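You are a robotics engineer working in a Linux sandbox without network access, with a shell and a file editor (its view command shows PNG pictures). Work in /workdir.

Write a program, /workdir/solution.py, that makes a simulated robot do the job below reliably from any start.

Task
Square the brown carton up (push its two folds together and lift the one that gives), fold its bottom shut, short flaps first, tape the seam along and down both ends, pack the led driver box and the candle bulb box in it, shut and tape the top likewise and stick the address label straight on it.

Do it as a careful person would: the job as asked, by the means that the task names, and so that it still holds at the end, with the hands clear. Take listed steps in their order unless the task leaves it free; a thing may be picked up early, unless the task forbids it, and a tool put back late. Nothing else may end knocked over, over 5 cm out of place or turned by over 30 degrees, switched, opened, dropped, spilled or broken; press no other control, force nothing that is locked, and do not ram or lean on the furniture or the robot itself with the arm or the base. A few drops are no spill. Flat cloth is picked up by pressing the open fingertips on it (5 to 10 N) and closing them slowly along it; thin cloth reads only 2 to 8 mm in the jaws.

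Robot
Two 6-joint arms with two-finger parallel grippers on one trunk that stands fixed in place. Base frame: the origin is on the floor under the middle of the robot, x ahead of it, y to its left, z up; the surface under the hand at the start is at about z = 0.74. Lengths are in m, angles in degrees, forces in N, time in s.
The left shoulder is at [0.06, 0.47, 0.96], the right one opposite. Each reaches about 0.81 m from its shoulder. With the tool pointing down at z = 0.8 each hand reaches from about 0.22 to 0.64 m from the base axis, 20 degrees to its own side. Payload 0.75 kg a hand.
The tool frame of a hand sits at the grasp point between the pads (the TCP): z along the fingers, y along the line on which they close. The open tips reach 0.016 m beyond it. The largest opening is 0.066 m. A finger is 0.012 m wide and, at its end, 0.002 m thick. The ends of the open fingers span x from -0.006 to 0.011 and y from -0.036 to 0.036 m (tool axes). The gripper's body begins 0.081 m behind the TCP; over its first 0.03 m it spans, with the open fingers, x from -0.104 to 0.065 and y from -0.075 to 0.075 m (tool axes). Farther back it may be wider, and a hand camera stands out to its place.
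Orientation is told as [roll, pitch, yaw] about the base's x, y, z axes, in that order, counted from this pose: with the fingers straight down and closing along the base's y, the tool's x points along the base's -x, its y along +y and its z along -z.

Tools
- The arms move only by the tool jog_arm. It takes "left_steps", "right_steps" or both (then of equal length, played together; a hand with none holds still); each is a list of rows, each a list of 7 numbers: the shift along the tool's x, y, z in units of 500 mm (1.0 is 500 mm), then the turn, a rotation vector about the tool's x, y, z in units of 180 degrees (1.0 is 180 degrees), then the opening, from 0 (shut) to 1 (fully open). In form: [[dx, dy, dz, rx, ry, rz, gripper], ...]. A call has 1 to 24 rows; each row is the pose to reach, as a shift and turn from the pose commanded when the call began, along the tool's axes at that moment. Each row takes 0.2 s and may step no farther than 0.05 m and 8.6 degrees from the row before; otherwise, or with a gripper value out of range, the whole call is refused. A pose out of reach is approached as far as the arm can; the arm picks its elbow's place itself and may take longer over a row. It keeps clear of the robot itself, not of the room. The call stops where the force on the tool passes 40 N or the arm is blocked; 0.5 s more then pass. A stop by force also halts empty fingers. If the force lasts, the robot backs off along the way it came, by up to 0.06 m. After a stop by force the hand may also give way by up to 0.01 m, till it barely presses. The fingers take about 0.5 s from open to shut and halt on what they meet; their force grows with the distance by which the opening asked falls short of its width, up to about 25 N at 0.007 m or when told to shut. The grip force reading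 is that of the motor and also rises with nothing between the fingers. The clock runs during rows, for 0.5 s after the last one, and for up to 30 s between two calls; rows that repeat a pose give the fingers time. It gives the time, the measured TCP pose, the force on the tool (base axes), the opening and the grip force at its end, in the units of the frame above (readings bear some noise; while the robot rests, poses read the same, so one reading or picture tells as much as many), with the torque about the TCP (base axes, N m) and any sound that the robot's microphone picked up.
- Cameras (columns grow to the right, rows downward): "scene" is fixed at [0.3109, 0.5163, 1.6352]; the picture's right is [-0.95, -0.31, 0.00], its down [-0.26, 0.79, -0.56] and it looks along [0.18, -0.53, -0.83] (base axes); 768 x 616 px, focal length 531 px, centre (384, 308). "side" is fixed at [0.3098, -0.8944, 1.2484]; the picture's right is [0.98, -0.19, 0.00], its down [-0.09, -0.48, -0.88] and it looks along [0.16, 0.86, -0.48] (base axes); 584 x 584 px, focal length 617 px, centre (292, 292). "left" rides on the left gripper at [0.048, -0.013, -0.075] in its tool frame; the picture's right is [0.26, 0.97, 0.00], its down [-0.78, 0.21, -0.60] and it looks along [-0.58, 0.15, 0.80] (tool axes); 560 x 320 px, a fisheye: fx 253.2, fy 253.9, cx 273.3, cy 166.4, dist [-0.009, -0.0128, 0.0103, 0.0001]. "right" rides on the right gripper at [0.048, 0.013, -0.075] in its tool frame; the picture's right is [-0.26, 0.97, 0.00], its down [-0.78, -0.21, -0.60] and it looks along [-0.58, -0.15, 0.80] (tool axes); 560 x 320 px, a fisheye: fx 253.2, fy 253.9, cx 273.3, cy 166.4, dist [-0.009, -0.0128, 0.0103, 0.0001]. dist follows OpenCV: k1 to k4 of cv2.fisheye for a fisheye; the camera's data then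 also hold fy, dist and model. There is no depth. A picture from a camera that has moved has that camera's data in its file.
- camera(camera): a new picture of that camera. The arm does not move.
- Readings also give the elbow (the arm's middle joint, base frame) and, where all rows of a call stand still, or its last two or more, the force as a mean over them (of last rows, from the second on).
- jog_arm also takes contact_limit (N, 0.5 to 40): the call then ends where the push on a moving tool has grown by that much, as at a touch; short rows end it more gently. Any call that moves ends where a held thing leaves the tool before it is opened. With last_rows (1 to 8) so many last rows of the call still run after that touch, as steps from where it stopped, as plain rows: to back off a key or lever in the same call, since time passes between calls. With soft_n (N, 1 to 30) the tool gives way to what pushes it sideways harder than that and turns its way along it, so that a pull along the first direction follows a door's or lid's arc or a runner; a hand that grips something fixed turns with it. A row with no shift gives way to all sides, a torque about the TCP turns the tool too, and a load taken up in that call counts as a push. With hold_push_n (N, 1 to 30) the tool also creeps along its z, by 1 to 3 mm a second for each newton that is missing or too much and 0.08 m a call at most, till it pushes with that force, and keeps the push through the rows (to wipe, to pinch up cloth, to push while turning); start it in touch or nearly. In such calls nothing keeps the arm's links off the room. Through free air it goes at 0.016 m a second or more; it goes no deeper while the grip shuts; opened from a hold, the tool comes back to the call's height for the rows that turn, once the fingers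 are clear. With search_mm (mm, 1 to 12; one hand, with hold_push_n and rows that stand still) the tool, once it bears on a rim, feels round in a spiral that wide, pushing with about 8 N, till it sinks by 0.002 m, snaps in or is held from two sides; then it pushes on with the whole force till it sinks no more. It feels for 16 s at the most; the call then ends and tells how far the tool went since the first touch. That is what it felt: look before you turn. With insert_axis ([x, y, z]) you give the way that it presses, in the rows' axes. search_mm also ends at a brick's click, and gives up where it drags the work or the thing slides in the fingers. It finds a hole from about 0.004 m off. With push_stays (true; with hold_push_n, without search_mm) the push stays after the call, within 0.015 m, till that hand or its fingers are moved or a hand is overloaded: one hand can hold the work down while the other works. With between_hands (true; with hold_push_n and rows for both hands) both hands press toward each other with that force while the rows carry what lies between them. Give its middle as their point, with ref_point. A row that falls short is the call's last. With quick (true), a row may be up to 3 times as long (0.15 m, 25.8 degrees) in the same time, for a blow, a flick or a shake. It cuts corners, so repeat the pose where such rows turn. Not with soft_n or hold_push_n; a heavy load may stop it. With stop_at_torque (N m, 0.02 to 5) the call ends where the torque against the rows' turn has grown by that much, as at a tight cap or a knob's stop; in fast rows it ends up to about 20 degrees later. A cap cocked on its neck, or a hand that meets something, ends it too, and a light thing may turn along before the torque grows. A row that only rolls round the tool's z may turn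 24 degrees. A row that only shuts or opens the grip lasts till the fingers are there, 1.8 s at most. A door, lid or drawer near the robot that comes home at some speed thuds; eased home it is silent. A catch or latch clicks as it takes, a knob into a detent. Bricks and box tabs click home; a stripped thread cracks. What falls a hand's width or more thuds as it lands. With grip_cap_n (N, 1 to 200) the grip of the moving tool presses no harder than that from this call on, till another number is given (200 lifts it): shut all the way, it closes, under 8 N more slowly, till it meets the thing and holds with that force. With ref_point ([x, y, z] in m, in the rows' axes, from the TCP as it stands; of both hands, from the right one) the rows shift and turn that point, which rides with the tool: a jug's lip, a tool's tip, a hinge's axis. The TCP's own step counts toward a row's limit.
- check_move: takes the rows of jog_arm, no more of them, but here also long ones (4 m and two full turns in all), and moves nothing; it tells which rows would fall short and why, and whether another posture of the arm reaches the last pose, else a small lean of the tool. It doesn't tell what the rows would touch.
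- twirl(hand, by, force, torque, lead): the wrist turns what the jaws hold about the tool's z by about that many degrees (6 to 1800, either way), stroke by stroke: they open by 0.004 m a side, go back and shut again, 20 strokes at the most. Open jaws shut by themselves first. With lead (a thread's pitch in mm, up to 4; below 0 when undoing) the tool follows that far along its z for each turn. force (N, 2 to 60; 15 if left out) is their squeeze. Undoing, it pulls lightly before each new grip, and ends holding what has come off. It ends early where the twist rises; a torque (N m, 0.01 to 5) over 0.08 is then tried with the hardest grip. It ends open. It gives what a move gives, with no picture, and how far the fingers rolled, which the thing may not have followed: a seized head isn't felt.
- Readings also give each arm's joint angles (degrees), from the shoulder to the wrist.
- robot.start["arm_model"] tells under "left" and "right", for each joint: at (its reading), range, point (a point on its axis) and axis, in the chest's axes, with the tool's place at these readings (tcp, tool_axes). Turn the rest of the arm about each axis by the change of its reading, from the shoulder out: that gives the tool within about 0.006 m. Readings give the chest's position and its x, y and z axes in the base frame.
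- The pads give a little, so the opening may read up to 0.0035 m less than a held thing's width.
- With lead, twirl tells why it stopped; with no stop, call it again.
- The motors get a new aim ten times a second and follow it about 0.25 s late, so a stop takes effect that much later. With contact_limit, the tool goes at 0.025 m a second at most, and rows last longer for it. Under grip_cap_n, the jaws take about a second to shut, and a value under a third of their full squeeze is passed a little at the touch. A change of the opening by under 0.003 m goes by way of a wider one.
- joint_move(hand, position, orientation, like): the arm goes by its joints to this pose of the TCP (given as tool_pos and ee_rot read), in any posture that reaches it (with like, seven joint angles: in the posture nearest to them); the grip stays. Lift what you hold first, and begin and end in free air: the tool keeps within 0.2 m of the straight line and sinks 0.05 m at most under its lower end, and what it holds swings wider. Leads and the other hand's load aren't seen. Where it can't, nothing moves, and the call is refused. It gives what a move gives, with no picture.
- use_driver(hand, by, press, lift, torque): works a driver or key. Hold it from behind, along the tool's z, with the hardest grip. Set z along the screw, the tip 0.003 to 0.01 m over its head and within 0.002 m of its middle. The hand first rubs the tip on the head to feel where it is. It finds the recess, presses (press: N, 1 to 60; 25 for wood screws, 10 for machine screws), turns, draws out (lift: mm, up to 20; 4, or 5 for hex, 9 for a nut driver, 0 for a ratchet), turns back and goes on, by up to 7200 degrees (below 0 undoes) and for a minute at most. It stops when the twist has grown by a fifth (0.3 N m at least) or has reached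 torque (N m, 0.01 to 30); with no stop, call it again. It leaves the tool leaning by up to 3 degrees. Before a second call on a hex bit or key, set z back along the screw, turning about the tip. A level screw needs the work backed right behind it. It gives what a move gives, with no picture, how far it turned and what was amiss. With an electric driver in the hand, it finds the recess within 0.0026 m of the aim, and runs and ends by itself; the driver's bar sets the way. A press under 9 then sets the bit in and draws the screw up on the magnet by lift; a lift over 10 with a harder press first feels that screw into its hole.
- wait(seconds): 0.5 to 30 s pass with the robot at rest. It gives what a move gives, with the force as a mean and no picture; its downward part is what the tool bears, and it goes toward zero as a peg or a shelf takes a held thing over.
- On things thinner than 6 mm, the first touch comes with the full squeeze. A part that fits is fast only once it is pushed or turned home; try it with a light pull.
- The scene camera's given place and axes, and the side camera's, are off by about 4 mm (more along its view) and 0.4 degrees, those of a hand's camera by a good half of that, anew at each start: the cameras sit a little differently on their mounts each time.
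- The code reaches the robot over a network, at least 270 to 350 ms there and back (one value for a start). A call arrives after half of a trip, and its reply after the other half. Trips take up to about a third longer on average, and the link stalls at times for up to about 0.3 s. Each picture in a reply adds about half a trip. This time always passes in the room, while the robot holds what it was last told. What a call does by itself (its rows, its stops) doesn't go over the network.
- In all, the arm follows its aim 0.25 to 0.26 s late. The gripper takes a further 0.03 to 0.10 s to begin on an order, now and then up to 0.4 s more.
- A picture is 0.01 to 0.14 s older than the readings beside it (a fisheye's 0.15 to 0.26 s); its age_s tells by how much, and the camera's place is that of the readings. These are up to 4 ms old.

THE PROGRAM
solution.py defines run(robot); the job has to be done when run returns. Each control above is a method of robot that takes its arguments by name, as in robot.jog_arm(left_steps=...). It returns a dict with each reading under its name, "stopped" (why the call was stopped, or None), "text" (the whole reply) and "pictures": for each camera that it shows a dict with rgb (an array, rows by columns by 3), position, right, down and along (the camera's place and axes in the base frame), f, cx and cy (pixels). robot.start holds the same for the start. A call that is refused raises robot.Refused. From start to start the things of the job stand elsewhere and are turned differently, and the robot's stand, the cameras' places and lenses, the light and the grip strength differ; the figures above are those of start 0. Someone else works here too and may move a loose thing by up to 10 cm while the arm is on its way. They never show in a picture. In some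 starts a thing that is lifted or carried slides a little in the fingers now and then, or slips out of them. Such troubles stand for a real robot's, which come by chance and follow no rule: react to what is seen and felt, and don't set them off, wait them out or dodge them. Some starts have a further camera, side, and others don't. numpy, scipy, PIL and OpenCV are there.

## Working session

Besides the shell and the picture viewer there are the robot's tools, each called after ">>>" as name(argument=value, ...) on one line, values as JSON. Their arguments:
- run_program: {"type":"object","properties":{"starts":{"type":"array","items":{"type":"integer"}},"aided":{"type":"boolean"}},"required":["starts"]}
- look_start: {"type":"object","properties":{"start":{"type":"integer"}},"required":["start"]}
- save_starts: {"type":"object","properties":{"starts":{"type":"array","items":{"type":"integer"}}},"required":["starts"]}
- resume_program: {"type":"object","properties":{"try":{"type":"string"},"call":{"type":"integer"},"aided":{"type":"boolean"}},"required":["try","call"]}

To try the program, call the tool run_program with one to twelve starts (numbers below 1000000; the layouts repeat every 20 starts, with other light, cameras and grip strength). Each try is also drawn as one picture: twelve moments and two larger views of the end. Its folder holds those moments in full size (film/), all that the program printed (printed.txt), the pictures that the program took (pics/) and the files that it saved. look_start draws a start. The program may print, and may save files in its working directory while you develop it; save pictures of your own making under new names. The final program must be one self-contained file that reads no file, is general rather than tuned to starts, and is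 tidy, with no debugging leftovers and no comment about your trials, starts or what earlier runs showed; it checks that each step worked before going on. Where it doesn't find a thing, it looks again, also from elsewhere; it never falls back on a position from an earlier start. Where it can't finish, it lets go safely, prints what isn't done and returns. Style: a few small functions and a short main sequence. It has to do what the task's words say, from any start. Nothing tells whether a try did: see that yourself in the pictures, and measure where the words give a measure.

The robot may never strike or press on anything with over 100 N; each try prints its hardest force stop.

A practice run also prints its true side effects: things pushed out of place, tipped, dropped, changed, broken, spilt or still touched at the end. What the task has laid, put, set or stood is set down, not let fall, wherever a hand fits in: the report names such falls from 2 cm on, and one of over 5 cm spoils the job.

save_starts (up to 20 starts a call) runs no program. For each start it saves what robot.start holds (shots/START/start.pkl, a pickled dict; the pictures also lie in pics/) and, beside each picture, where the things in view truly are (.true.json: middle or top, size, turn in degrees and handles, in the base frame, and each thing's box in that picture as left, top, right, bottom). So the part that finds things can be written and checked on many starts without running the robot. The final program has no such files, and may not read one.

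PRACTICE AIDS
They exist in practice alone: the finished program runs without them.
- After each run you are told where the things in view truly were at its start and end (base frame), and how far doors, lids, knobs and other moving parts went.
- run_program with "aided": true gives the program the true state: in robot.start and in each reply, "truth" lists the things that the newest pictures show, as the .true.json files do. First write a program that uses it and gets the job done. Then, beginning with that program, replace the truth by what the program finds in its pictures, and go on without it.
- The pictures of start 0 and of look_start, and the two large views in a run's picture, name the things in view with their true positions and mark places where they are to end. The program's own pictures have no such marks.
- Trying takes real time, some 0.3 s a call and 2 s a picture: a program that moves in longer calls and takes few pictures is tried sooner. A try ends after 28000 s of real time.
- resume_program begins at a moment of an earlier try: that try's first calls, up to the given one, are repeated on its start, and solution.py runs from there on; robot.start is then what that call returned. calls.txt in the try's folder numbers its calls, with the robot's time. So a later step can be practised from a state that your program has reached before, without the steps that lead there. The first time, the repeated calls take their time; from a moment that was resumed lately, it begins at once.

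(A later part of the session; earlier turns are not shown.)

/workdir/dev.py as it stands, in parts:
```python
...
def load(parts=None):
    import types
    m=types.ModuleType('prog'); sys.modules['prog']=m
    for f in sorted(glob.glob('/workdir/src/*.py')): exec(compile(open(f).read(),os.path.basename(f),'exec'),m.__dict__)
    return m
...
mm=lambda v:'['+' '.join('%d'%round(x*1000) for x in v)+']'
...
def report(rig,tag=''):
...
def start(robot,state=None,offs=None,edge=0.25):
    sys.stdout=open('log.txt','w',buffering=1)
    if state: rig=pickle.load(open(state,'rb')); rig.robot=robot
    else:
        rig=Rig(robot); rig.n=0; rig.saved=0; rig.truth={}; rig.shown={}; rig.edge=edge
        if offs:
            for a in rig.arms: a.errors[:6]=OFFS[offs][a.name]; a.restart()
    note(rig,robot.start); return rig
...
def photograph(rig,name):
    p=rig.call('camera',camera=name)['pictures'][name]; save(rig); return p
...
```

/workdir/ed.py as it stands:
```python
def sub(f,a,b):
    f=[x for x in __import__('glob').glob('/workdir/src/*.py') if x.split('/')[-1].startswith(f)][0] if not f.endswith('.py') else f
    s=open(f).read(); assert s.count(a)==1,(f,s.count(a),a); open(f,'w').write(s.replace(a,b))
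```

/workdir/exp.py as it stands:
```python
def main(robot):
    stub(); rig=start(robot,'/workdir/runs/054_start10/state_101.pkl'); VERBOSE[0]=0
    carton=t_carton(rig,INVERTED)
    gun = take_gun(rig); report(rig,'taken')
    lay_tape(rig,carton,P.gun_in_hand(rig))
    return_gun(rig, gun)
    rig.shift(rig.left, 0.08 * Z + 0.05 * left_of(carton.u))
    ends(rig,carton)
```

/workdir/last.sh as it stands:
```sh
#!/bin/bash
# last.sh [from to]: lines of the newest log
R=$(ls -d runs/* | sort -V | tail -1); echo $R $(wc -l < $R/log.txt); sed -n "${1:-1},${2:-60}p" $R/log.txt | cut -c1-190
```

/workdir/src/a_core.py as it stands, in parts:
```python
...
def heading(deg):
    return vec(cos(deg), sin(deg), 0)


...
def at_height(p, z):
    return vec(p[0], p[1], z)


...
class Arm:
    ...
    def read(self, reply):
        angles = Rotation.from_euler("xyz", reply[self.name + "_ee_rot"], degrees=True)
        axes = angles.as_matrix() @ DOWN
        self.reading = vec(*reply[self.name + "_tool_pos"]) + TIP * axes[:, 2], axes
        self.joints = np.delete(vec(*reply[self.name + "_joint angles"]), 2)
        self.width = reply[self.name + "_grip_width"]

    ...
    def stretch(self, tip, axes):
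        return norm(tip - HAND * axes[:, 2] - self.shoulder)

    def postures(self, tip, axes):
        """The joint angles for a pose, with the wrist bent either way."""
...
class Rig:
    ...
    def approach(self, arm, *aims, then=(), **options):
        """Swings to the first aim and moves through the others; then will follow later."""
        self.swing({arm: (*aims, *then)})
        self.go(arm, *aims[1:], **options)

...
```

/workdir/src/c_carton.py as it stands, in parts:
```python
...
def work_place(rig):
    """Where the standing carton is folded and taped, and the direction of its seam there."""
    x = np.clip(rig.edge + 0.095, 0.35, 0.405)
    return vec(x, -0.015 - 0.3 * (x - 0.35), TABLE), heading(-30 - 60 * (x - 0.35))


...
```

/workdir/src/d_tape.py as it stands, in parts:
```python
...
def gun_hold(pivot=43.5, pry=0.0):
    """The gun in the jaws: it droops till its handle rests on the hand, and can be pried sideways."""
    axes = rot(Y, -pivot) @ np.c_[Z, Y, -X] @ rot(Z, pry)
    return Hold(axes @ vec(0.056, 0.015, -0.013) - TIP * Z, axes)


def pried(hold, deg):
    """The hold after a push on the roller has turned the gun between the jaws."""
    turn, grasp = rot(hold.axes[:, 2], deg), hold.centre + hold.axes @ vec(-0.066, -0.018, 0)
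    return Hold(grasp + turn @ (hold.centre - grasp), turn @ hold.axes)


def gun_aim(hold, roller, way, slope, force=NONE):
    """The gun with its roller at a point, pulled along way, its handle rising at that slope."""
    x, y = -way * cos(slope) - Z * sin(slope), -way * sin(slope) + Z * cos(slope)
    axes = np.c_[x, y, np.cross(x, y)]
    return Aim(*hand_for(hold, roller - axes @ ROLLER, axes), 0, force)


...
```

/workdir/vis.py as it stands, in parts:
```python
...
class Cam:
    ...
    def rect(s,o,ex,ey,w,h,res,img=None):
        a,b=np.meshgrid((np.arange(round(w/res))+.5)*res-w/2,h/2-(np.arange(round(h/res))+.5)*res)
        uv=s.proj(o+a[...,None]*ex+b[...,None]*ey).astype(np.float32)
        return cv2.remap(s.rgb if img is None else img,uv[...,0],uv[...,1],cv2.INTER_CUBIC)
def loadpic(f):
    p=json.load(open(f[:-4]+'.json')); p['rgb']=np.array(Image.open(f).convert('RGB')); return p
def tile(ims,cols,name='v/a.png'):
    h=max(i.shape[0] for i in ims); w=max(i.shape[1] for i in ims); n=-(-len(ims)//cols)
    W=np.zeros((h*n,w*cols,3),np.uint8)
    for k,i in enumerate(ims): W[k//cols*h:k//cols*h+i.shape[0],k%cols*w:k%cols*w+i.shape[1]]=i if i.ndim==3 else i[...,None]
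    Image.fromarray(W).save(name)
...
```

```bash
cd /workdir && python3 - <<'E'
import re
s=open('src/d_tape.py').read()
s=re.sub(r'\bhold\b(?!=| after)','held',s)
open('src/d_tape.py','w').write(s)
E
grep -n "held" src/d_tape.py | head -40; cat > an21.py <<'E'
from dev import *
st=pickle.load(open('/workdir/shots/10/start.pkl','rb')); arm=Arm('right',st)
class R: pass
for edge in (0.22,0.31):
  R.edge=edge; p,u=work_place(R)
  for h in (INVERTED,UPRIGHT):
    print(edge,h); near=None
    for al,up,sl,pry in [(-.03,.06,81,0),(-.03,-.045,81,0),(-.012,-.045,80,7),(0.02,.012,78,4),(.095,.012,72,4),(.15,.012,58,5),(.2,.012,44,6),(.22,-.01,40,-5),(.22,-.05,40,-6),(.22,-.05,60,-6),(.24,.04,48,-4)]:
        a=gun_aim(pried(gun_hold(),pry),at_height(p,h)+(0.1037-al)*u+(up+.0037)*Z,-u,sl)
        q=arm.postures(a.tip,a.axes); q=q[0] if q[0][4]>0 else q[1]
        print('  ',al,up,sl,q.round().astype(int),'%.3f'%arm.stretch(a.tip,a.axes),mm(a.tip))
E
python3 an21.py
```

```text
8:# A held thing: its middle and its axes, in the hand's axes from the tip.
12:def hand_for(held, centre, axes):
13:    """The hand's pose that puts a held thing at the given pose."""
14:    hand = axes @ held.axes.T
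15:    return centre - hand @ held.centre, hand
24:def pried(held, deg):
26:    turn, grasp = rot(held.axes[:, 2], deg), held.centre + held.axes @ vec(-0.066, -0.018, 0)
27:    return Hold(grasp + turn @ (held.centre - grasp), turn @ held.axes)
30:def gun_aim(held, roller, way, slope, force=NONE):
34:    return Aim(*hand_for(held, roller - axes @ ROLLER, axes), 0, force)
52:    held = gun_hold()
53:    arm.contact, arm.load = held.centre + held.axes @ ROLLER, (held.centre + 0.03 * held.axes[:, 0], 1.5)
91:def roll(rig, held, edge, way, *points, **options):
93:    rig.go(rig.right, *[gun_aim(pried(held, pry), edge + along * way + up * Z, way, slope, push * way + lift * Z)
97:def stick_far_end(rig, held, edge, way):
99:    rig.approach(rig.right, *[gun_aim(held, edge - 0.03 * way + up * Z, way, 81) for up in (0.06, -0.045)], step=0.015)
101:    roll(rig, held, edge, way, (-0.012, -0.045, 80, 7, 5, 0), hold=2)
103:    roll(rig, held, edge, way, (-0.012, -0.02, 80, 7, 5, 2))
105:    roll(rig, held, edge, way, (-0.012, 0.002, 80, 7, 4, 2), (-0.008, 0.014, 80, 5, 3, 2))
107:    roll(rig, held, edge, way, (0.004, 0.015, 79, 4, 3, 0), (0.02, 0.012, 78, 4, 3, -6))
110:def finish_near_end(rig, held, edge, way):
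112:    roll(rig, held, edge, way, (0.006, 0.011, 42, 2, 2, -3), (0.014, 0.002, 41, -3, 1, -2))
114:    roll(rig, held, edge, way, (0.013, -0.012, 40, -5, -2, -2))
116:    roll(rig, held, edge, way, (0.012, -0.025, 40, -6, -4, -2))
118:    roll(rig, held, edge, way, (0.012, -0.05, 40, -6, -4, -2))
122:        roll(rig, held, edge, way, (0.012, -0.05, slope, -6, -4, 0), turn=2, hold=1)
127:    roll(rig, held, edge, way, (0.035, -0.045, 50, -4, 0, 0), (0.035, 0.04, 48, -4, 0, 0), (0, 0.07, 48, -4, 0, 0),
141:def lay_tape(rig, carton, held):
145:    stick_far_end(rig, held, far, way)
147:    roll(rig, held, far, way, (0.095, 0.012, 72, 4, 3, -7), step=0.01)
150:    roll(rig, held, far, way, (0.15, 0.012, 58, 5, 3, -6), (0.2, 0.012, 44, 6, 3, -4), step=0.01)
153:    finish_near_end(rig, held, near, way)
0.22 0.9115
   -0.03 0.06 81 [ 40  12  62   8  62 156] 0.546 [470 -86 1164]
   -0.03 -0.045 81 [ 40  11  85  11  41 151] 0.484 [470 -86 1059]
   -0.012 -0.045 80 [ 41  10  86  16  43 153] 0.483 [449 -74 1058]
   0.02 0.012 78 [ 48   7  79   3  50 164] 0.504 [417 -56 1115]
   0.095 0.012 72 [  65    6   82  -17   50 -175] 0.495 [335 -8 1114]
   0.15 0.012 58 [  83   12   78  -41   60 -156] 0.507 [248 41 1102]
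   0.2 0.012 44 [  96   25   66  -55   73 -151] 0.537 [170 87 1079]
   0.22 -0.01 40 [ 101   34   62  -66   80 -152] 0.547 [146 101 1053]
   0.22 -0.05 40 [ 101   36   67  -68   78 -146] 0.536 [146 101 1013]
   0.22 -0.05 60 [  92   21   78  -54   64 -145] 0.506 [196 72 1045]
   0.24 0.04 48 [ 100   32   50  -58   83 -160] 0.571 [147 100 1118]
0.22 0.8435
   -0.03 0.06 81 [ 40  10  78  10  48 153] 0.504 [470 -86 1096]
   -0.03 -0.045 81 [ 40  13  95  15  29 147] 0.452 [470 -86 991]
   -0.012 -0.045 80 [ 41  13  95  21  31 146] 0.450 [449 -74 990]
   0.02 0.012 78 [ 48   8  91   4  37 163] 0.465 [417 -56 1047]
   0.095 0.012 72 [  65    7   93  -22   38 -169] 0.456 [335 -8 1046]
   0.15 0.012 58 [  83   14   89  -48   51 -146] 0.473 [248 41 1034]
   0.2 0.012 44 [  96   27   76  -59   66 -140] 0.511 [170 87 1011]
   0.22 -0.01 40 [ 101   37   70  -68   76 -142] 0.529 [146 101 985]
   0.22 -0.05 40 [ 101   41   72  -70   74 -137] 0.522 [146 101 945]
   0.22 -0.05 60 [  92   24   86  -60   57 -134] 0.481 [196 72 977]
   0.24 0.04 48 [ 100   31   64  -60   76 -148] 0.542 [147 100 1050]
0.31 0.9115
   -0.03 0.06 81 [ 35  18  54  10  65 154] 0.565 [520 -110 1164]
   -0.03 -0.045 81 [ 35  15  78  13  43 149] 0.505 [520 -110 1059]
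   -0.012 -0.045 80 [ 36  15  79  17  45 150] 0.503 [500 -97 1058]
   0.02 0.012 78 [ 42  12  73   5  52 161] 0.521 [469 -76 1115]
   0.095 0.012 72 [  58    9   77  -14   50 -180] 0.508 [390 -24 1114]
   0.15 0.012 58 [  76   14   76  -39   58 -160] 0.513 [307 31 1102]
   0.2 0.012 44 [  89   25   66  -54   70 -153] 0.538 [231 80 1079]
   0.22 -0.01 40 [  95   34   63  -66   77 -153] 0.545 [208 96 1053]
   0.22 -0.05 40 [  95   35   68  -68   75 -147] 0.533 [208 96 1013]
   0.22 -0.05 60 [  85   22   77  -54   61 -147] 0.508 [256 64 1045]
   0.24 0.04 48 [  93   31   51  -57   80 -162] 0.569 [209 95 1118]
0.31 0.8435
   -0.03 0.06 81 [ 35  15  71  11  50 151] 0.524 [520 -110 1096]
   -0.03 -0.045 81 [ 35  18  88  17  32 144] 0.474 [520 -110 991]
   -0.012 -0.045 80 [ 36  17  89  22  34 144] 0.472 [500 -97 990]
   0.02 0.012 78 [ 42  12  85   7  39 159] 0.484 [469 -76 1047]
   0.095 0.012 72 [  58   10   89  -18   38 -175] 0.470 [390 -24 1046]
   0.15 0.012 58 [  76   15   87  -46   48 -150] 0.479 [307 31 1034]
   0.2 0.012 44 [  89   27   76  -59   63 -142] 0.511 [231 80 1011]
   0.22 -0.01 40 [  95   37   71  -69   73 -143] 0.526 [208 96 985]
   0.22 -0.05 40 [  95   40   73  -71   71 -137] 0.520 [208 96 945]
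   0.22 -0.05 60 [  85   25   85  -60   55 -136] 0.484 [256 64 977]
   0.24 0.04 48 [  93   31   65  -60   73 -150] 0.541 [209 95 1050]
```

```bash
cd /workdir && cat > an21.py <<'E'
from dev import *
st=pickle.load(open('/workdir/shots/10/start.pkl','rb')); arm=Arm('right',st)
def Q(p,u,h,al,up,sl,pry):
    a=gun_aim(pried(gun_hold(46),pry),at_height(p,h)+(0.1037-al)*u+(up+.0037)*Z,-u,sl)
    try: q=arm.postures(a.tip,a.axes)
    except Trouble: return np.zeros(6),0.7,a.tip
    return (q[0] if q[0][4]>0 else q[1]),arm.stretch(a.tip,a.axes),a.tip
for x in (0.35,0.405):
  for psi in (-30,-36,-42,-48,-54):
    for y in (0.04,0.02,0.0,-0.02,-0.04,-0.06,-0.08):
        p,u=vec(x,y,0),heading(psi)
        st=max(Q(p,u,INVERTED,.225,0.01,43,-3)[1],Q(p,u,INVERTED,.2,.012,45,6)[1])
        if st>0.578: continue
        best=[max([sl for sl in range(55,90) if Q(p,u,h,-.012,-.045,sl,pry)[0][3]<-9]+[0]) for h in(INVERTED,UPRIGHT) for pry in (0,7)]
        print(x,psi,y,'%.3f'%st,best,'far %.3f'%Q(p,u,INVERTED,-.03,.03,75,0)[1],mm(Q(p,u,UPRIGHT,.22,-.05,42,-6)[2])); 
        if st<0.56: break
E
python3 an21.py
```

```text
0.35 -30 0.02 0.577 [73, 68, 74, 69] far 0.529 [150 134 950]
0.35 -30 0.0 0.559 [72, 67, 74, 69] far 0.517 [150 114 950]
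0.35 -36 -0.02 0.576 [76, 71, 77, 72] far 0.497 [163 114 950]
0.35 -36 -0.04 0.557 [75, 70, 76, 71] far 0.486 [163 94 950]
0.35 -42 -0.06 0.573 [78, 73, 79, 75] far 0.468 [178 93 950]
0.35 -42 -0.08 0.555 [77, 72, 78, 73] far 0.458 [178 73 950]
0.405 -30 0.02 0.571 [70, 65, 71, 66] far 0.560 [205 134 950]
0.405 -30 0.0 0.553 [69, 64, 70, 65] far 0.549 [205 114 950]
0.405 -36 -0.02 0.570 [72, 67, 74, 69] far 0.528 [218 114 950]
0.405 -36 -0.04 0.552 [71, 66, 73, 68] far 0.518 [218 94 950]
0.405 -42 -0.06 0.569 [75, 70, 76, 71] far 0.499 [233 93 950]
0.405 -42 -0.08 0.550 [74, 69, 75, 70] far 0.490 [233 73 950]
```

```bash
cd /workdir && cat > an20.py <<'E'
from vis import *
import pickle,dev
s=Cam(loadpic('runs/057_start10/pics/159_side.png'))
b=cv2.resize(s.rgb[170:265,185:265],None,fx=7,fy=7,interpolation=cv2.INTER_CUBIC); b=(255*(b/255.)**0.6).astype(np.uint8)
L=pickle.load(open('runs/054_start10/look_103_gun.pkl','rb'))
c=Cam(L['pics'][0]); g=L['true']
u=g.u; v=np.cross([0,0,1],u)
a=c.rect(np.r_[(g.centre+0.1*u-0.03*v)[:2],0.743],u,v,0.2,0.133,0.0002); a=(255*(a/255.)**0.7).astype(np.uint8)
tile([np.hstack([a[:665],b])],1)
E
python3 an20.py
```

```text
(no output)
```

View /workdir/v/a.png

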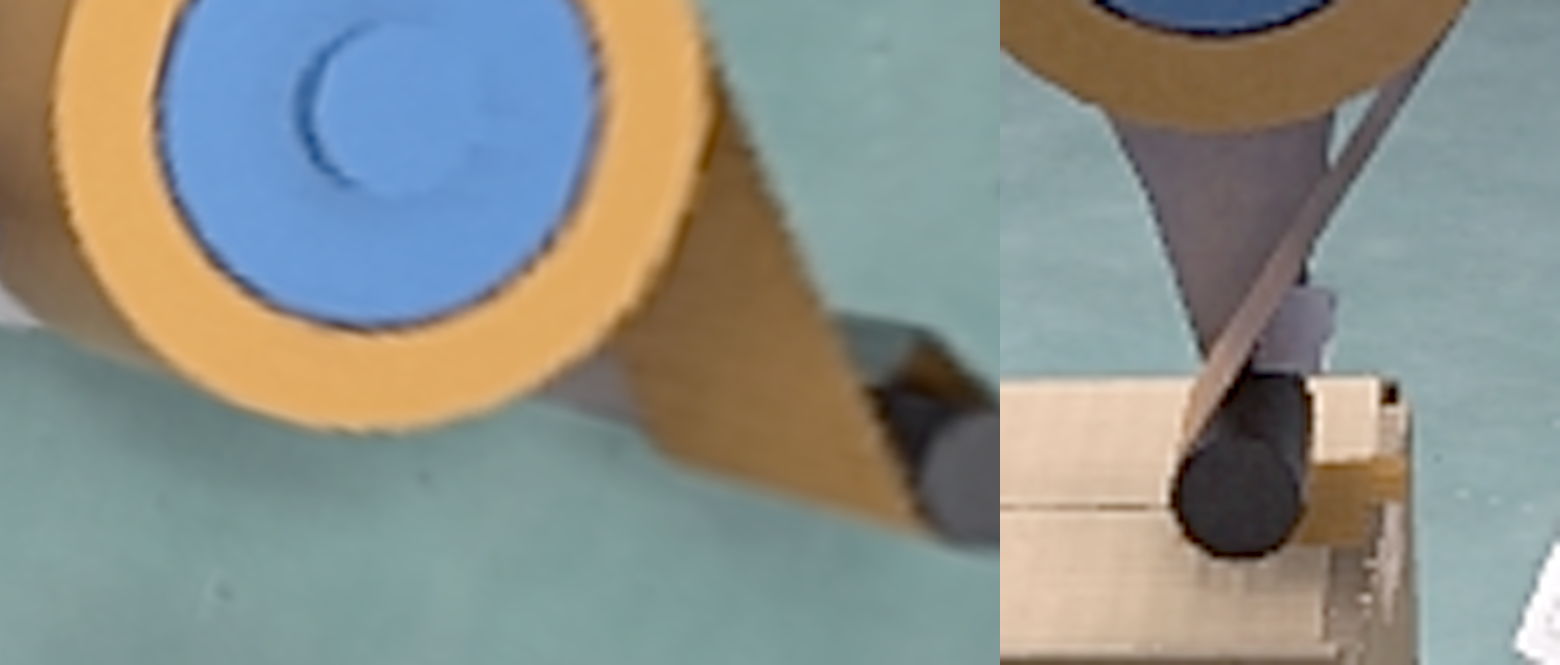

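```bash
cd /workdir && python3 - <<'E'
from ed import sub
s=open('src/d_tape.py').read()
a=s.index('def roll(');b=s.index('def finish_near_end')
s=s[:a]+'''def roller_aims(held, edge, way, *points):
    """Aims from points: (along way and up from the edge, slope, pry, push along and up)."""
    return [gun_aim(pried(held, pry), edge + along * way + up * Z, way, slope, push * way + lift * Z)
            for along, up, slope, pry, push, lift in points]


def roll(rig, held, edge, way, *points, **options):
    rig.go(rig.right, *roller_aims(held, edge, way, *points), **{"step": 0.007, **options})


def stick_far_end(rig, held, edge, way):
    """Sticks the tape's end on the far wall and rolls it up over the edge."""
    for slope in range(72, 58, -1):
        press, = roller_aims(held, edge, way, (-0.012, -0.045, slope, 7, 5, 0))
        if 0 < rig.right.postures(press.tip, press.axes)[1][3] < HIGH[3] - 6:
            break
    print(slope)
    ready = roller_aims(held, edge, way, (-0.032, 0.05, slope, -1, 0, 0), (-0.032, -0.045, slope, -1, 0, 0))
    rig.approach(rig.right, *ready, then=roller_aims(held, edge, way, (0.1, 0.01, 60, 0, 0, 0)), step=0.015)
    report(rig, "low")
    rig.go(rig.right, press, step=0.007, hold=2)
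    report(rig, "press"); photograph(rig,'side')
    roll(rig, held, edge, way, (-0.012, -0.02, slope, 7, 5, 2))
    report(rig, "half")
    roll(rig, held, edge, way, (-0.012, 0.002, slope, 7, 4, 2), (-0.008, 0.014, slope, 5, 3, 2))
    report(rig, "edge")
    roll(rig, held, edge, way, (0.004, 0.015, slope, 4, 3, 0), (0.02, 0.012, slope, 5, 3, -6))


'''+s[b:]
s=s.replace("(0.095, 0.012, 72, 4, 3, -7)","(0.09, 0.012, 66, 5, 3, -7)").replace("(0.15, 0.012, 58, 5, 3, -6)","(0.15, 0.012, 56, 6, 3, -6)")
open('src/d_tape.py','w').write(s)
E
python3 dry.py v
```

```text
  swing take_gun r[0, 26, 71, 0, 73, 0]
  swing take_gun r[-2, 21, 101, -1, 28, 2]
  swing stick_far_end r[51, 6, 76, 165, -51, -13]
DRY: ['lay_tape', 'stick_far_end'] right q4 34 margin 6 stretch 0.458 [51, 6, 94, 159, -34, -4] [52, 6, 93, 169, -36, -7]
DRY: ['stick_far_end', 'roll'] right q4 36 margin 5 stretch 0.471 [52, 6, 93, 169, -36, -7] [52, 6, 89, 170, -40, -9]
DRY: ['stick_far_end', 'roll'] right q4 40 margin 4 stretch 0.490 [52, 6, 89, 170, -40, -9] [53, 5, 83, 168, -46, -8]
DRY: ['stick_far_end', 'roll'] right q4 46 margin 7 stretch 0.490 [53, 5, 83, 168, -46, -8] [57, 5, 84, 164, -47, -3]
  swing return_gun r[-2, -6, 109, 0, 47, 1]
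  swing main r[9, 28, 98, 76, 80, 55]
  swing main r[25, -17, 137, 86, 31, 77]
  swing main l[76, -14, 159, -156, 40, -14] ok 386 rows
```

```bash
cd /workdir && python3 -c "
from ed import sub
sub('d','HIGH[3] - 6','HIGH[3] - 7')"
```

```text
(no output)
```

>>> resume_program(try="054_start10", call=101, aided=true)

```text
start 10: the program ran to its end; ended at 351 s after 53 calls; force stops 0; side effects: none; picture: runs/059_start10/film.png
truly, at the start (base frame, m): brown carton middle [0.378, 0.083, 0.742], turned 9.0 degrees; led driver box middle [0.314, -0.302, 0.76], turned 55.0 degrees; brown carton inside top [0.385, 0.039, 0.813], turned 9.0 degrees; candle bulb box middle [0.453, -0.313, 0.76], turned 69.0 degrees; address label middle [0.622, -0.304, 0.815], turned -84.0 degrees; brown carton left bottom flap middle [0.362, -0.003, 0.748], turned to 0.0 degrees (shut 90.0, open 0.0); brown carton left wall middle [0.348, 0.078, 0.748], turned to 2.0 degrees (shut 90.0, open 0.0); brown carton front bottom flap middle [0.392, -0.002, 0.742], turned to 0.0 degrees (shut 90.0, open 0.0); brown carton left top flap middle [0.335, 0.16, 0.748], turned to 0.0 degrees (shut 90.0, open 0.0); brown carton front top flap middle [0.364, 0.168, 0.742], turned to 0.0 degrees (shut 90.0, open 0.0); label feeder middle [0.648, -0.301, 0.777], turned -84.0 degrees; brown carton back wall middle [0.516, 0.106, 0.751], turned to 178.0 degrees (shut 90.0, open 0.0); brown carton back bottom flap middle [0.53, 0.021, 0.751], turned to 0.0 degrees (shut 90.0, open 0.0); brown carton back top flap middle [0.502, 0.191, 0.751], turned to 0.0 degrees (shut 90.0, open 0.0); brown carton right bottom flap middle [0.559, 0.03, 0.744], turned to -0.0 degrees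 (shut 90.0, open 0.0); brown carton right top flap middle [0.532, 0.192, 0.744], turned to -0.0 degrees (shut 90.0, open 0.0)
truly, at the end (base frame, m): brown carton middle [0.313, -0.079, 0.861], turned -31.0 degrees; led driver box middle [0.314, -0.302, 0.76], turned 55.0 degrees; brown carton inside top [0.35, -0.018, 0.906], turned -31.0 degrees; candle bulb box middle [0.453, -0.313, 0.76], turned 69.0 degrees; address label middle [0.622, -0.304, 0.815], turned -84.0 degrees; brown carton left wall middle [0.266, 0.033, 0.861], turned to 87.2 degrees (shut 90.0, open 0.0); brown carton left bottom flap middle [0.295, 0.014, 0.9], turned to 102.8 degrees (shut 90.0, open 0.0); brown carton front bottom flap middle [0.331, -0.049, 0.912], turned to 90.3 degrees (shut 90.0, open 0.0); brown carton right bottom flap middle [0.411, -0.053, 0.9], turned to 103.2 degrees (shut 90.0, open 0.0); brown carton left top flap middle [0.266, 0.033, 0.779], turned to 0.0 degrees (shut 90.0, open 0.0); brown carton right wall middle [0.44, -0.073, 0.861], turned to 87.2 degrees (shut 90.0, open 0.0); brown carton back bottom flap middle [0.374, 0.009, 0.912], turned to 90.7 degrees (shut 90.0, open 0.0); brown carton back wall middle [0.393, 0.04, 0.861], turned to 92.8 degrees (shut 90.0, open 0.0); brown carton front top flap middle [0.313, -0.079, 0.775], turned to 1.0 degrees (shut 90.0, open 0.0); brown carton back top flap middle [0.393, 0.039, 0.775], turned to 0.9 degrees (shut 90.0, open 0.0); brown carton right top flap middle [0.44, -0.073, 0.779], turned to -0.0 degrees (shut 90.0, open 0.0)
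truly, parts that move: brown carton left bottom flap turns from 90 (shut) to 0 (open) degrees: 0 at the start, 0 to 172 on the way, 102.8 at the end; brown carton left wall turns from 90 (shut) to 0 (open) degrees: 2 at the start, 2 to 135 on the way, 87.2 at the end; brown carton front bottom flap turns from 90 (shut) to 0 (open) degrees: 0 at the start, -7.9 to 90.7 on the way, 90.3 at the end; brown carton left top flap turns from 90 (shut) to 0 (open) degrees: 0 at the start, 0 to 0 on the way, 0 at the end; brown carton front top flap turns from 90 (shut) to 0 (open) degrees: 0 at the start, -1.6 to 3 on the way, 1 at the end; brown carton back wall turns from 90 (shut) to 0 (open) degrees: 178 at the start, 45 to 178 on the way, 92.8 at the end; brown carton back bottom flap turns from 90 (shut) to 0 (open) degrees: 0 at the start, 0 to 90.7 on the way, 90.7 at the end; brown carton back top flap turns from 90 (shut) to 0 (open) degrees: 0 at the start, -0.9 to 2.7 on the way, 0.9 at the end
```

```bash
cd /workdir && ./last.sh; cat > tp.py <<'E'
import cv2,glob,numpy as np,sys
R=sorted(glob.glob('runs/*'))[-1]+'/pics/'
s=[cv2.imread(f) for f in sorted(glob.glob(R+'*side.png'))[1:]]
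y0=int(sys.argv[1]) if len(sys.argv)>1 else 90
b=np.hstack([x[y0:y0+260,20:300] for x in s[:5]])
h=[cv2.imread(sorted(glob.glob(R+'*'+k+'.png'))[-1])[0:230,90:440] for k in('right','left')]
h=cv2.resize(np.hstack(h),None,fx=2,fy=2,interpolation=cv2.INTER_CUBIC)
W=np.zeros((260+460,1400,3),np.uint8); W[:260,:b.shape[1]]=(255*(b/255.)**0.7); W[260:]=h
cv2.imwrite('v/a.png',W)
E
python3 tp.py
```

```text
runs/059_start10 28
[103] look gun [660 -474 769] -3
[109] taken R[488 -490 1002] e[-1 0 -6] w21.8 c[312 -81 861] y-31 t90 bb91 fb91 ft3 lb103 lw87 rb103 piv50 pry-0.3 al91 roller[672 -528 979] tip[-45 -21 -14]
[110] look held [-43 21 19] [[-1. -0. -1.]
 [-0.  1.  0.]
 [ 1.  0. -1.]]
66
[113] low R[431 -53 1048] e[-2 2 -4] w21.8 c[312 -81 861] y-31 t90 bb91 fb91 ft2 lb103 lw87 rb103 piv50 pry-0.1 al66 roller[-25 -1 -53] tip[-47 -14 -12]
[114] press R[421 -49 1048] e[8 -6 -4] w24.2 c[311 -81 861] y-31 t90 bb91 fb91 ft3 lb103 lw87 rb103 piv51 pry8.9 al64 roller[-22 4 -52] tip[-48 -15 -12]
[116] half R[416 -43 1077] e[3 0 0] w24.2 piv51 pry9.0 al65 roller[-12 1 -25] tip[-49 -15 -12]
  >> 117 heard: rip
[117] edge R[400 -31 1119] e[-11 10 8] w21.8 c[312 -81 861] y-31 t90 bb91 fb91 ft2 lb103 lw87 rb103 piv51 pry0.1 al73 roller[37 -8 10] tip[-50 -13 -12]
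  >> 118 heard: rip
[118] up R[375 -22 1116] e[-11 4 7] w22.2 piv50 pry3.5 al67 roller[43 -3 10] tip[-50 -13 -12]
  >> 119 heard: rip
[119] first R[320 14 1105] e[-7 5 -4] w24.6 piv51 pry11.4 al58 roller[79 2 11] tip[-49 -15 -12]
  >> 125 heard: rip, rip, rip
[125] second R[161 105 1071] e[-17 6 -5] w25.0 c[313 -79 861] y-31 t90 bb91 fb91 lb103 lw87 rb103 piv51 pry12.2 al38 roller[206 4 11] tip[-49 -15 -12]
[126] corner R[146 114 1053] e[-8 1 -9] w23.0 piv51 pry-5.4 al46 roller[36 9 -26] tip[-52 -13 -13]
[128] over R[156 110 1035] e[2 -4 -11] w23.0 piv51 pry-4.9 al41 roller[13 10 -35] tip[-51 -12 -13]
[129] mid R[155 110 1025] e[1 -4 -9] w23.4 piv51 pry-6.8 al42 roller[15 9 -47] tip[-51 -13 -13]
[130] down R[156 110 999] e[1 -4 -10] w23.4 c[313 -79 861] y-31 t90 bb91 fb90 lb103 lw87 rb103 piv51 pry-6.9 al42 roller[14 10 -73] tip[-52 -13 -14]
[132] tip R[170 103 1010] e[6 -5 -6] w24.6 piv51 pry-8.9 al47 roller[12 7 -72] tip[-53 -12 -13]
[133] tip R[177 98 1021] e[4 -4 -4] w24.6 piv51 pry-9.4 al51 roller[16 9 -68] tip[-52 -12 -14]
[134] tip R[183 94 1029] e[1 -3 -2] w24.6 piv51 pry-9.6 al55 roller[20 8 -66] tip[-53 -13 -13]
[135] tip R[191 89 1036] e[-2 -1 -1] w24.6 piv51 pry-9.6 al59 roller[24 7 -65] tip[-53 -12 -14]
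[136] tip R[199 85 1042] e[-4 1 0] w24.6 piv52 pry-9.3 al63 roller[27 8 -62] tip[-53 -12 -14]
[137] tip R[207 78 1048] e[-7 1 2] w24.6 piv52 pry-9.5 al67 roller[31 8 -59] tip[-53 -12 -14]
  >> 139 heard: snap
```

View /workdir/v/a.png

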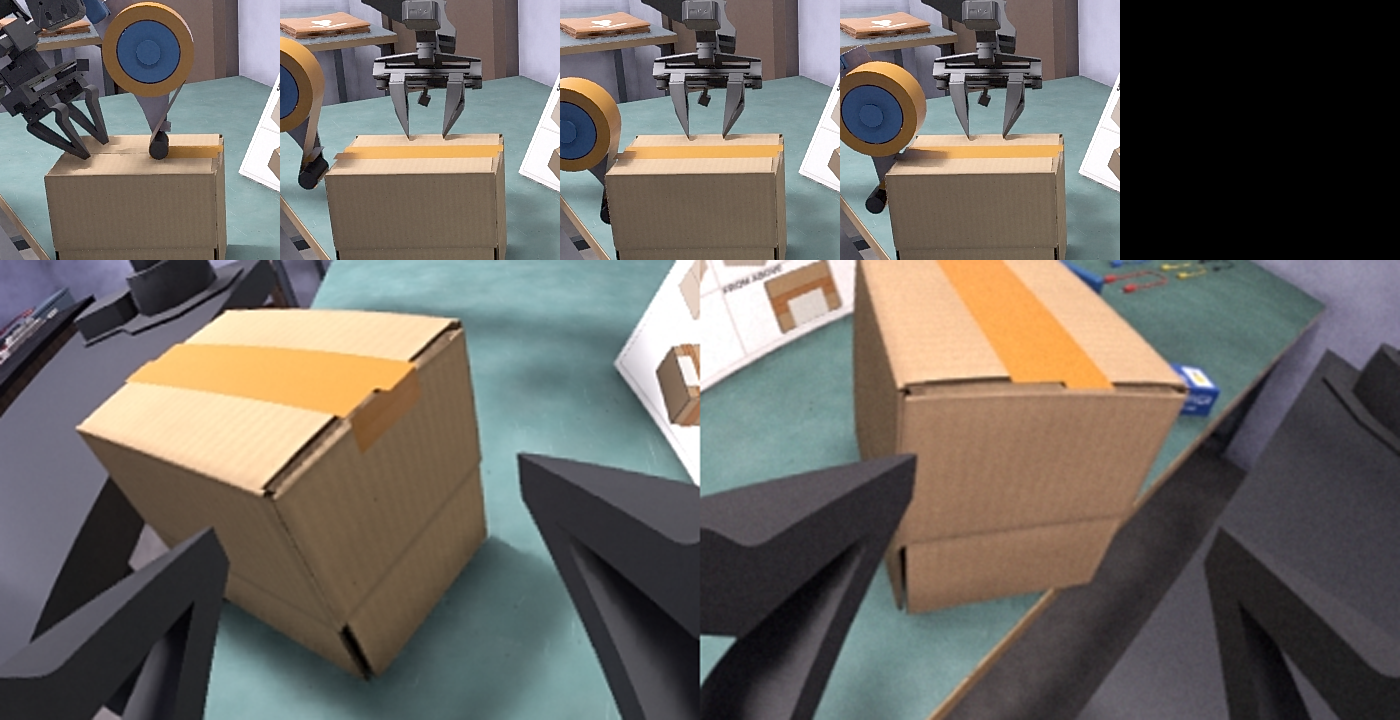

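```bash
cd /workdir && grep -l snap runs/*/log.txt; for r in $(grep -l snap runs/0[34]*/log.txt runs/05[0-3]*/log.txt | tail -3); do echo $r; grep -B9 -A1 -m1 snap $r | cut -c1-210; done; python3 - <<'E'
import cv2,glob,numpy as np
R='runs/059_start10/pics/'
s=[cv2.imread(f) for f in sorted(glob.glob(R+'*side.png'))[2:]]
b=np.hstack([cv2.resize(x[200:320,20:130],None,fx=4,fy=4,interpolation=cv2.INTER_CUBIC) for x in s[:3]])
cv2.imwrite('v/a.png',(255*(b/255.)**0.7))
E
```

```text
runs/042_start10/log.txt
runs/045_start10/log.txt
runs/047_start10/log.txt
runs/057_start10/log.txt
runs/059_start10/log.txt
runs/042_start10/log.txt
  >> 141 heard: snap
[141] past L[430 -18 917] e[-1 0 -3] F[-1 1 28] R[161 -71 1048] e[3 5 -7] F[2 -7 -5] c[429 -145 861] y1 t90 bb90 bt1 fb90 lb96 lw88 rb96 rw88
runs/045_start10/log.txt
[ 0.327  -0.073   0.9152]
  >> 138 heard: rip
[138] c1 e[-4 3 -12] F[3 5 -2] piv43 pry0.4 al62 roller[302 -77 911] c[429 -145 861] y1
[139] c2 e[-2 5 -13] F[4 7 -2] piv44 pry-0.1 al62 roller[294 -76 902] c[429 -145 861] y1
[141] c3 e[3 2 -9] F[0 0 0] piv44 pry-0.0 al60 roller[305 -80 890] c[429 -145 861] y1
[ 68. -15. 116. -10.  30. 153.]
  >> 142 heard: snap
[142] c4 e[0 5 -2] F[-4 -1 5] piv46 pry-1.4 al60 roller[312 -80 887] c[429 -142 861] y1
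runs/047_start10/log.txt
[ 0.3269 -0.073   0.9152]
[147] al44 e[10 3 -8] F[-2 3 -8] piv44 pry-6.4 al49 roller[314 -78 855] c[429 -145 861] y1
  >> 148 heard: snap
[148] al48 e[9 2 -8] F[-2 2 -9] piv44 pry-6.9 al53 roller[311 -76 855] c[429 -145 861] y1[ WARN:0@0.056] global loadsave.cpp:1063 imwrite_ Unsupported depth image for selected encoder is fallbacked to CV_8U.
```

View /workdir/v/a.png

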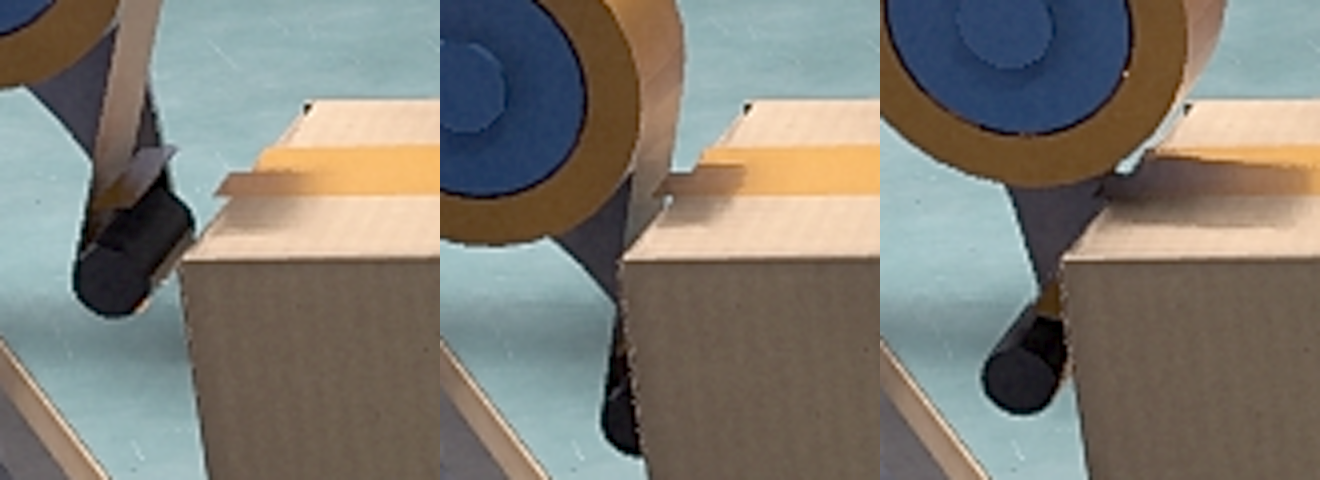

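```bash
cd /workdir && cat runs/046_start10/log.txt | cut -c1-150 | head -30; echo; cat runs/047_start10/log.txt | cut -c1-150|head; ls runs/047_start10/pics/*.png runs/046_start10/pics/*.png  runs/045_start10/pics/*.png; grep -n "rip" runs/04*/log.txt | cut -c1-60 | head -30
```

```text
[ 0.327  -0.073   0.9152]
[140] on e[8 0 -5] F[-2 -5 -1] piv44 pry0.0 al36 roller[444 -82 925] c[429 -145 861] y1
  >> 141 heard: rip, rip
[141] edge e[1 2 -8] F[2 4 2] piv44 pry2.5 al42 roller[350 -76 926] c[429 -145 861] y1
  >> 142 heard: rip
[142] c1 e[0 3 -10] F[2 4 -2] piv44 pry1.5 al43 roller[312 -74 914] c[429 -145 861] y1
[143] c2 e[3 2 -12] F[1 -1 -1] piv44 pry1.2 al41 roller[309 -77 906] c[429 -145 861] y1
[144] c3 e[3 2 -13] F[-2 -1 -1] piv44 pry1.5 al39 roller[315 -77 890] c[429 -145 861] y1
[ 88. -15. 131. 102. -33.  36.]
  >> 145 heard: rip
[145] d0.025 e[-2 4 -11] F[-10 0 1] piv44 pry1.2 al40 roller[315 -73 877] c[429 -145 861] y1
  >> 146 heard: rip
[146] d0.04 e[-2 4 -11] F[-9 0 1] piv44 pry0.7 al40 roller[314 -73 862] c[429 -145 861] y1
[147] d0.055 e[-2 5 -10] F[-7 0 1] piv44 pry0.6 al41 roller[313 -73 847] c[429 -145 861] y1
[149] al46 e[7 3 -6] F[-4 3 -8] piv44 pry-6.0 al50 roller[312 -76 844] c[430 -145 861] y1
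[150] al51 e[3 5 -4] F[-5 2 -5] piv45 pry-6.4 al55 roller[307 -77 846] c[430 -145 861] y1
[151] al56 e[1 6 -1] F[-10 -6 0] piv45 pry-7.2 al61 roller[302 -76 850] c[430 -145 861] y1
[152] al60 e[-1 8 1] F[-10 -5 0] piv46 pry-7.2 al65 roller[298 -75 852] c[430 -145 861] y1
[154] away e[9 2 -6] F[1 3 -1] piv45 pry-7.0 al55 roller[266 -80 843] c[430 -145 861] y1
[156] up e[3 3 -7] F[1 3 -8] piv43 pry-3.8 al46 roller[269 -75 931] c[430 -145 861] y1

[ 0.3269 -0.073   0.9152]
[147] al44 e[10 3 -8] F[-2 3 -8] piv44 pry-6.4 al49 roller[314 -78 855] c[429 -145 861] y1
  >> 148 heard: snap
[148] al48 e[9 2 -8] F[-2 2 -9] piv44 pry-6.9 al53 roller[311 -76 855] c[429 -145 861] y1
[149] al52 e[7 2 -7] F[-1 3 -8] piv44 pry-6.6 al57 roller[311 -77 857] c[429 -145 861] y1
[150] al56 e[7 3 -4] F[-5 -6 -6] piv44 pry-6.9 al61 roller[309 -79 861] c[429 -145 861] y1
[151] al60 e[6 4 -2] F[-6 -6 -5] piv45 pry-7.0 al65 roller[307 -78 864] c[429 -145 861] y1
[153] pull e[2 7 2] F[-4 0 6] piv45 pry-6.9 al65 roller[303 -73 857] c[429 -145 861] y1
[154] away e[9 2 -5] F[3 7 -4] piv45 pry-7.1 al60 roller[294 -80 849] c[429 -145 861] y1
[156] away e[9 2 -6] F[1 4 -2] piv45 pry-7.4 al55 roller[264 -80 847] c[429 -145 861] y1
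runs/045_start10/pics/193_side.png
runs/045_start10/pics/200_side.png
runs/045_start10/pics/204_side.png
runs/045_start10/pics/206_side.png
runs/046_start10/pics/201_side.png
runs/046_start10/pics/207_side.png
runs/046_start10/pics/209_side.png
runs/046_start10/pics/211_side.png
runs/047_start10/pics/207_side.png
runs/047_start10/pics/210_side.png
runs/047_start10/pics/212_side.png
runs/047_start10/pics/214_side.png
runs/040_start10/log.txt:6:  >> 127 heard: rip
runs/040_start10/log.txt:9:  >> 129 heard: rip
runs/041_start10/log.txt:8:  >> 142 heard: rip, rip
runs/041_start10/log.txt:11:  >> 143 heard: rip
runs/043_start10/log.txt:4:  >> 132 heard: rip
runs/044_start10/log.txt:2:  >> 137 heard: rip, rip
runs/044_start10/log.txt:5:  >> 138 heard: rip
runs/044_start10/log.txt:8:  >> 141 heard: rip
runs/044_start10/log.txt:12:  >> 143 heard: rip
runs/044_start10/log.txt:14:  >> 144 heard: rip
runs/045_start10/log.txt:2:  >> 138 heard: rip
runs/046_start10/log.txt:3:  >> 141 heard: rip, rip
runs/046_start10/log.txt:5:  >> 142 heard: rip
runs/046_start10/log.txt:10:  >> 145 heard: rip
runs/046_start10/log.txt:12:  >> 146 heard: rip
runs/048_start10/log.txt:7:  >> 131 heard: rip
runs/048_start10/log.txt:9:  >> 132 heard: rip
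```

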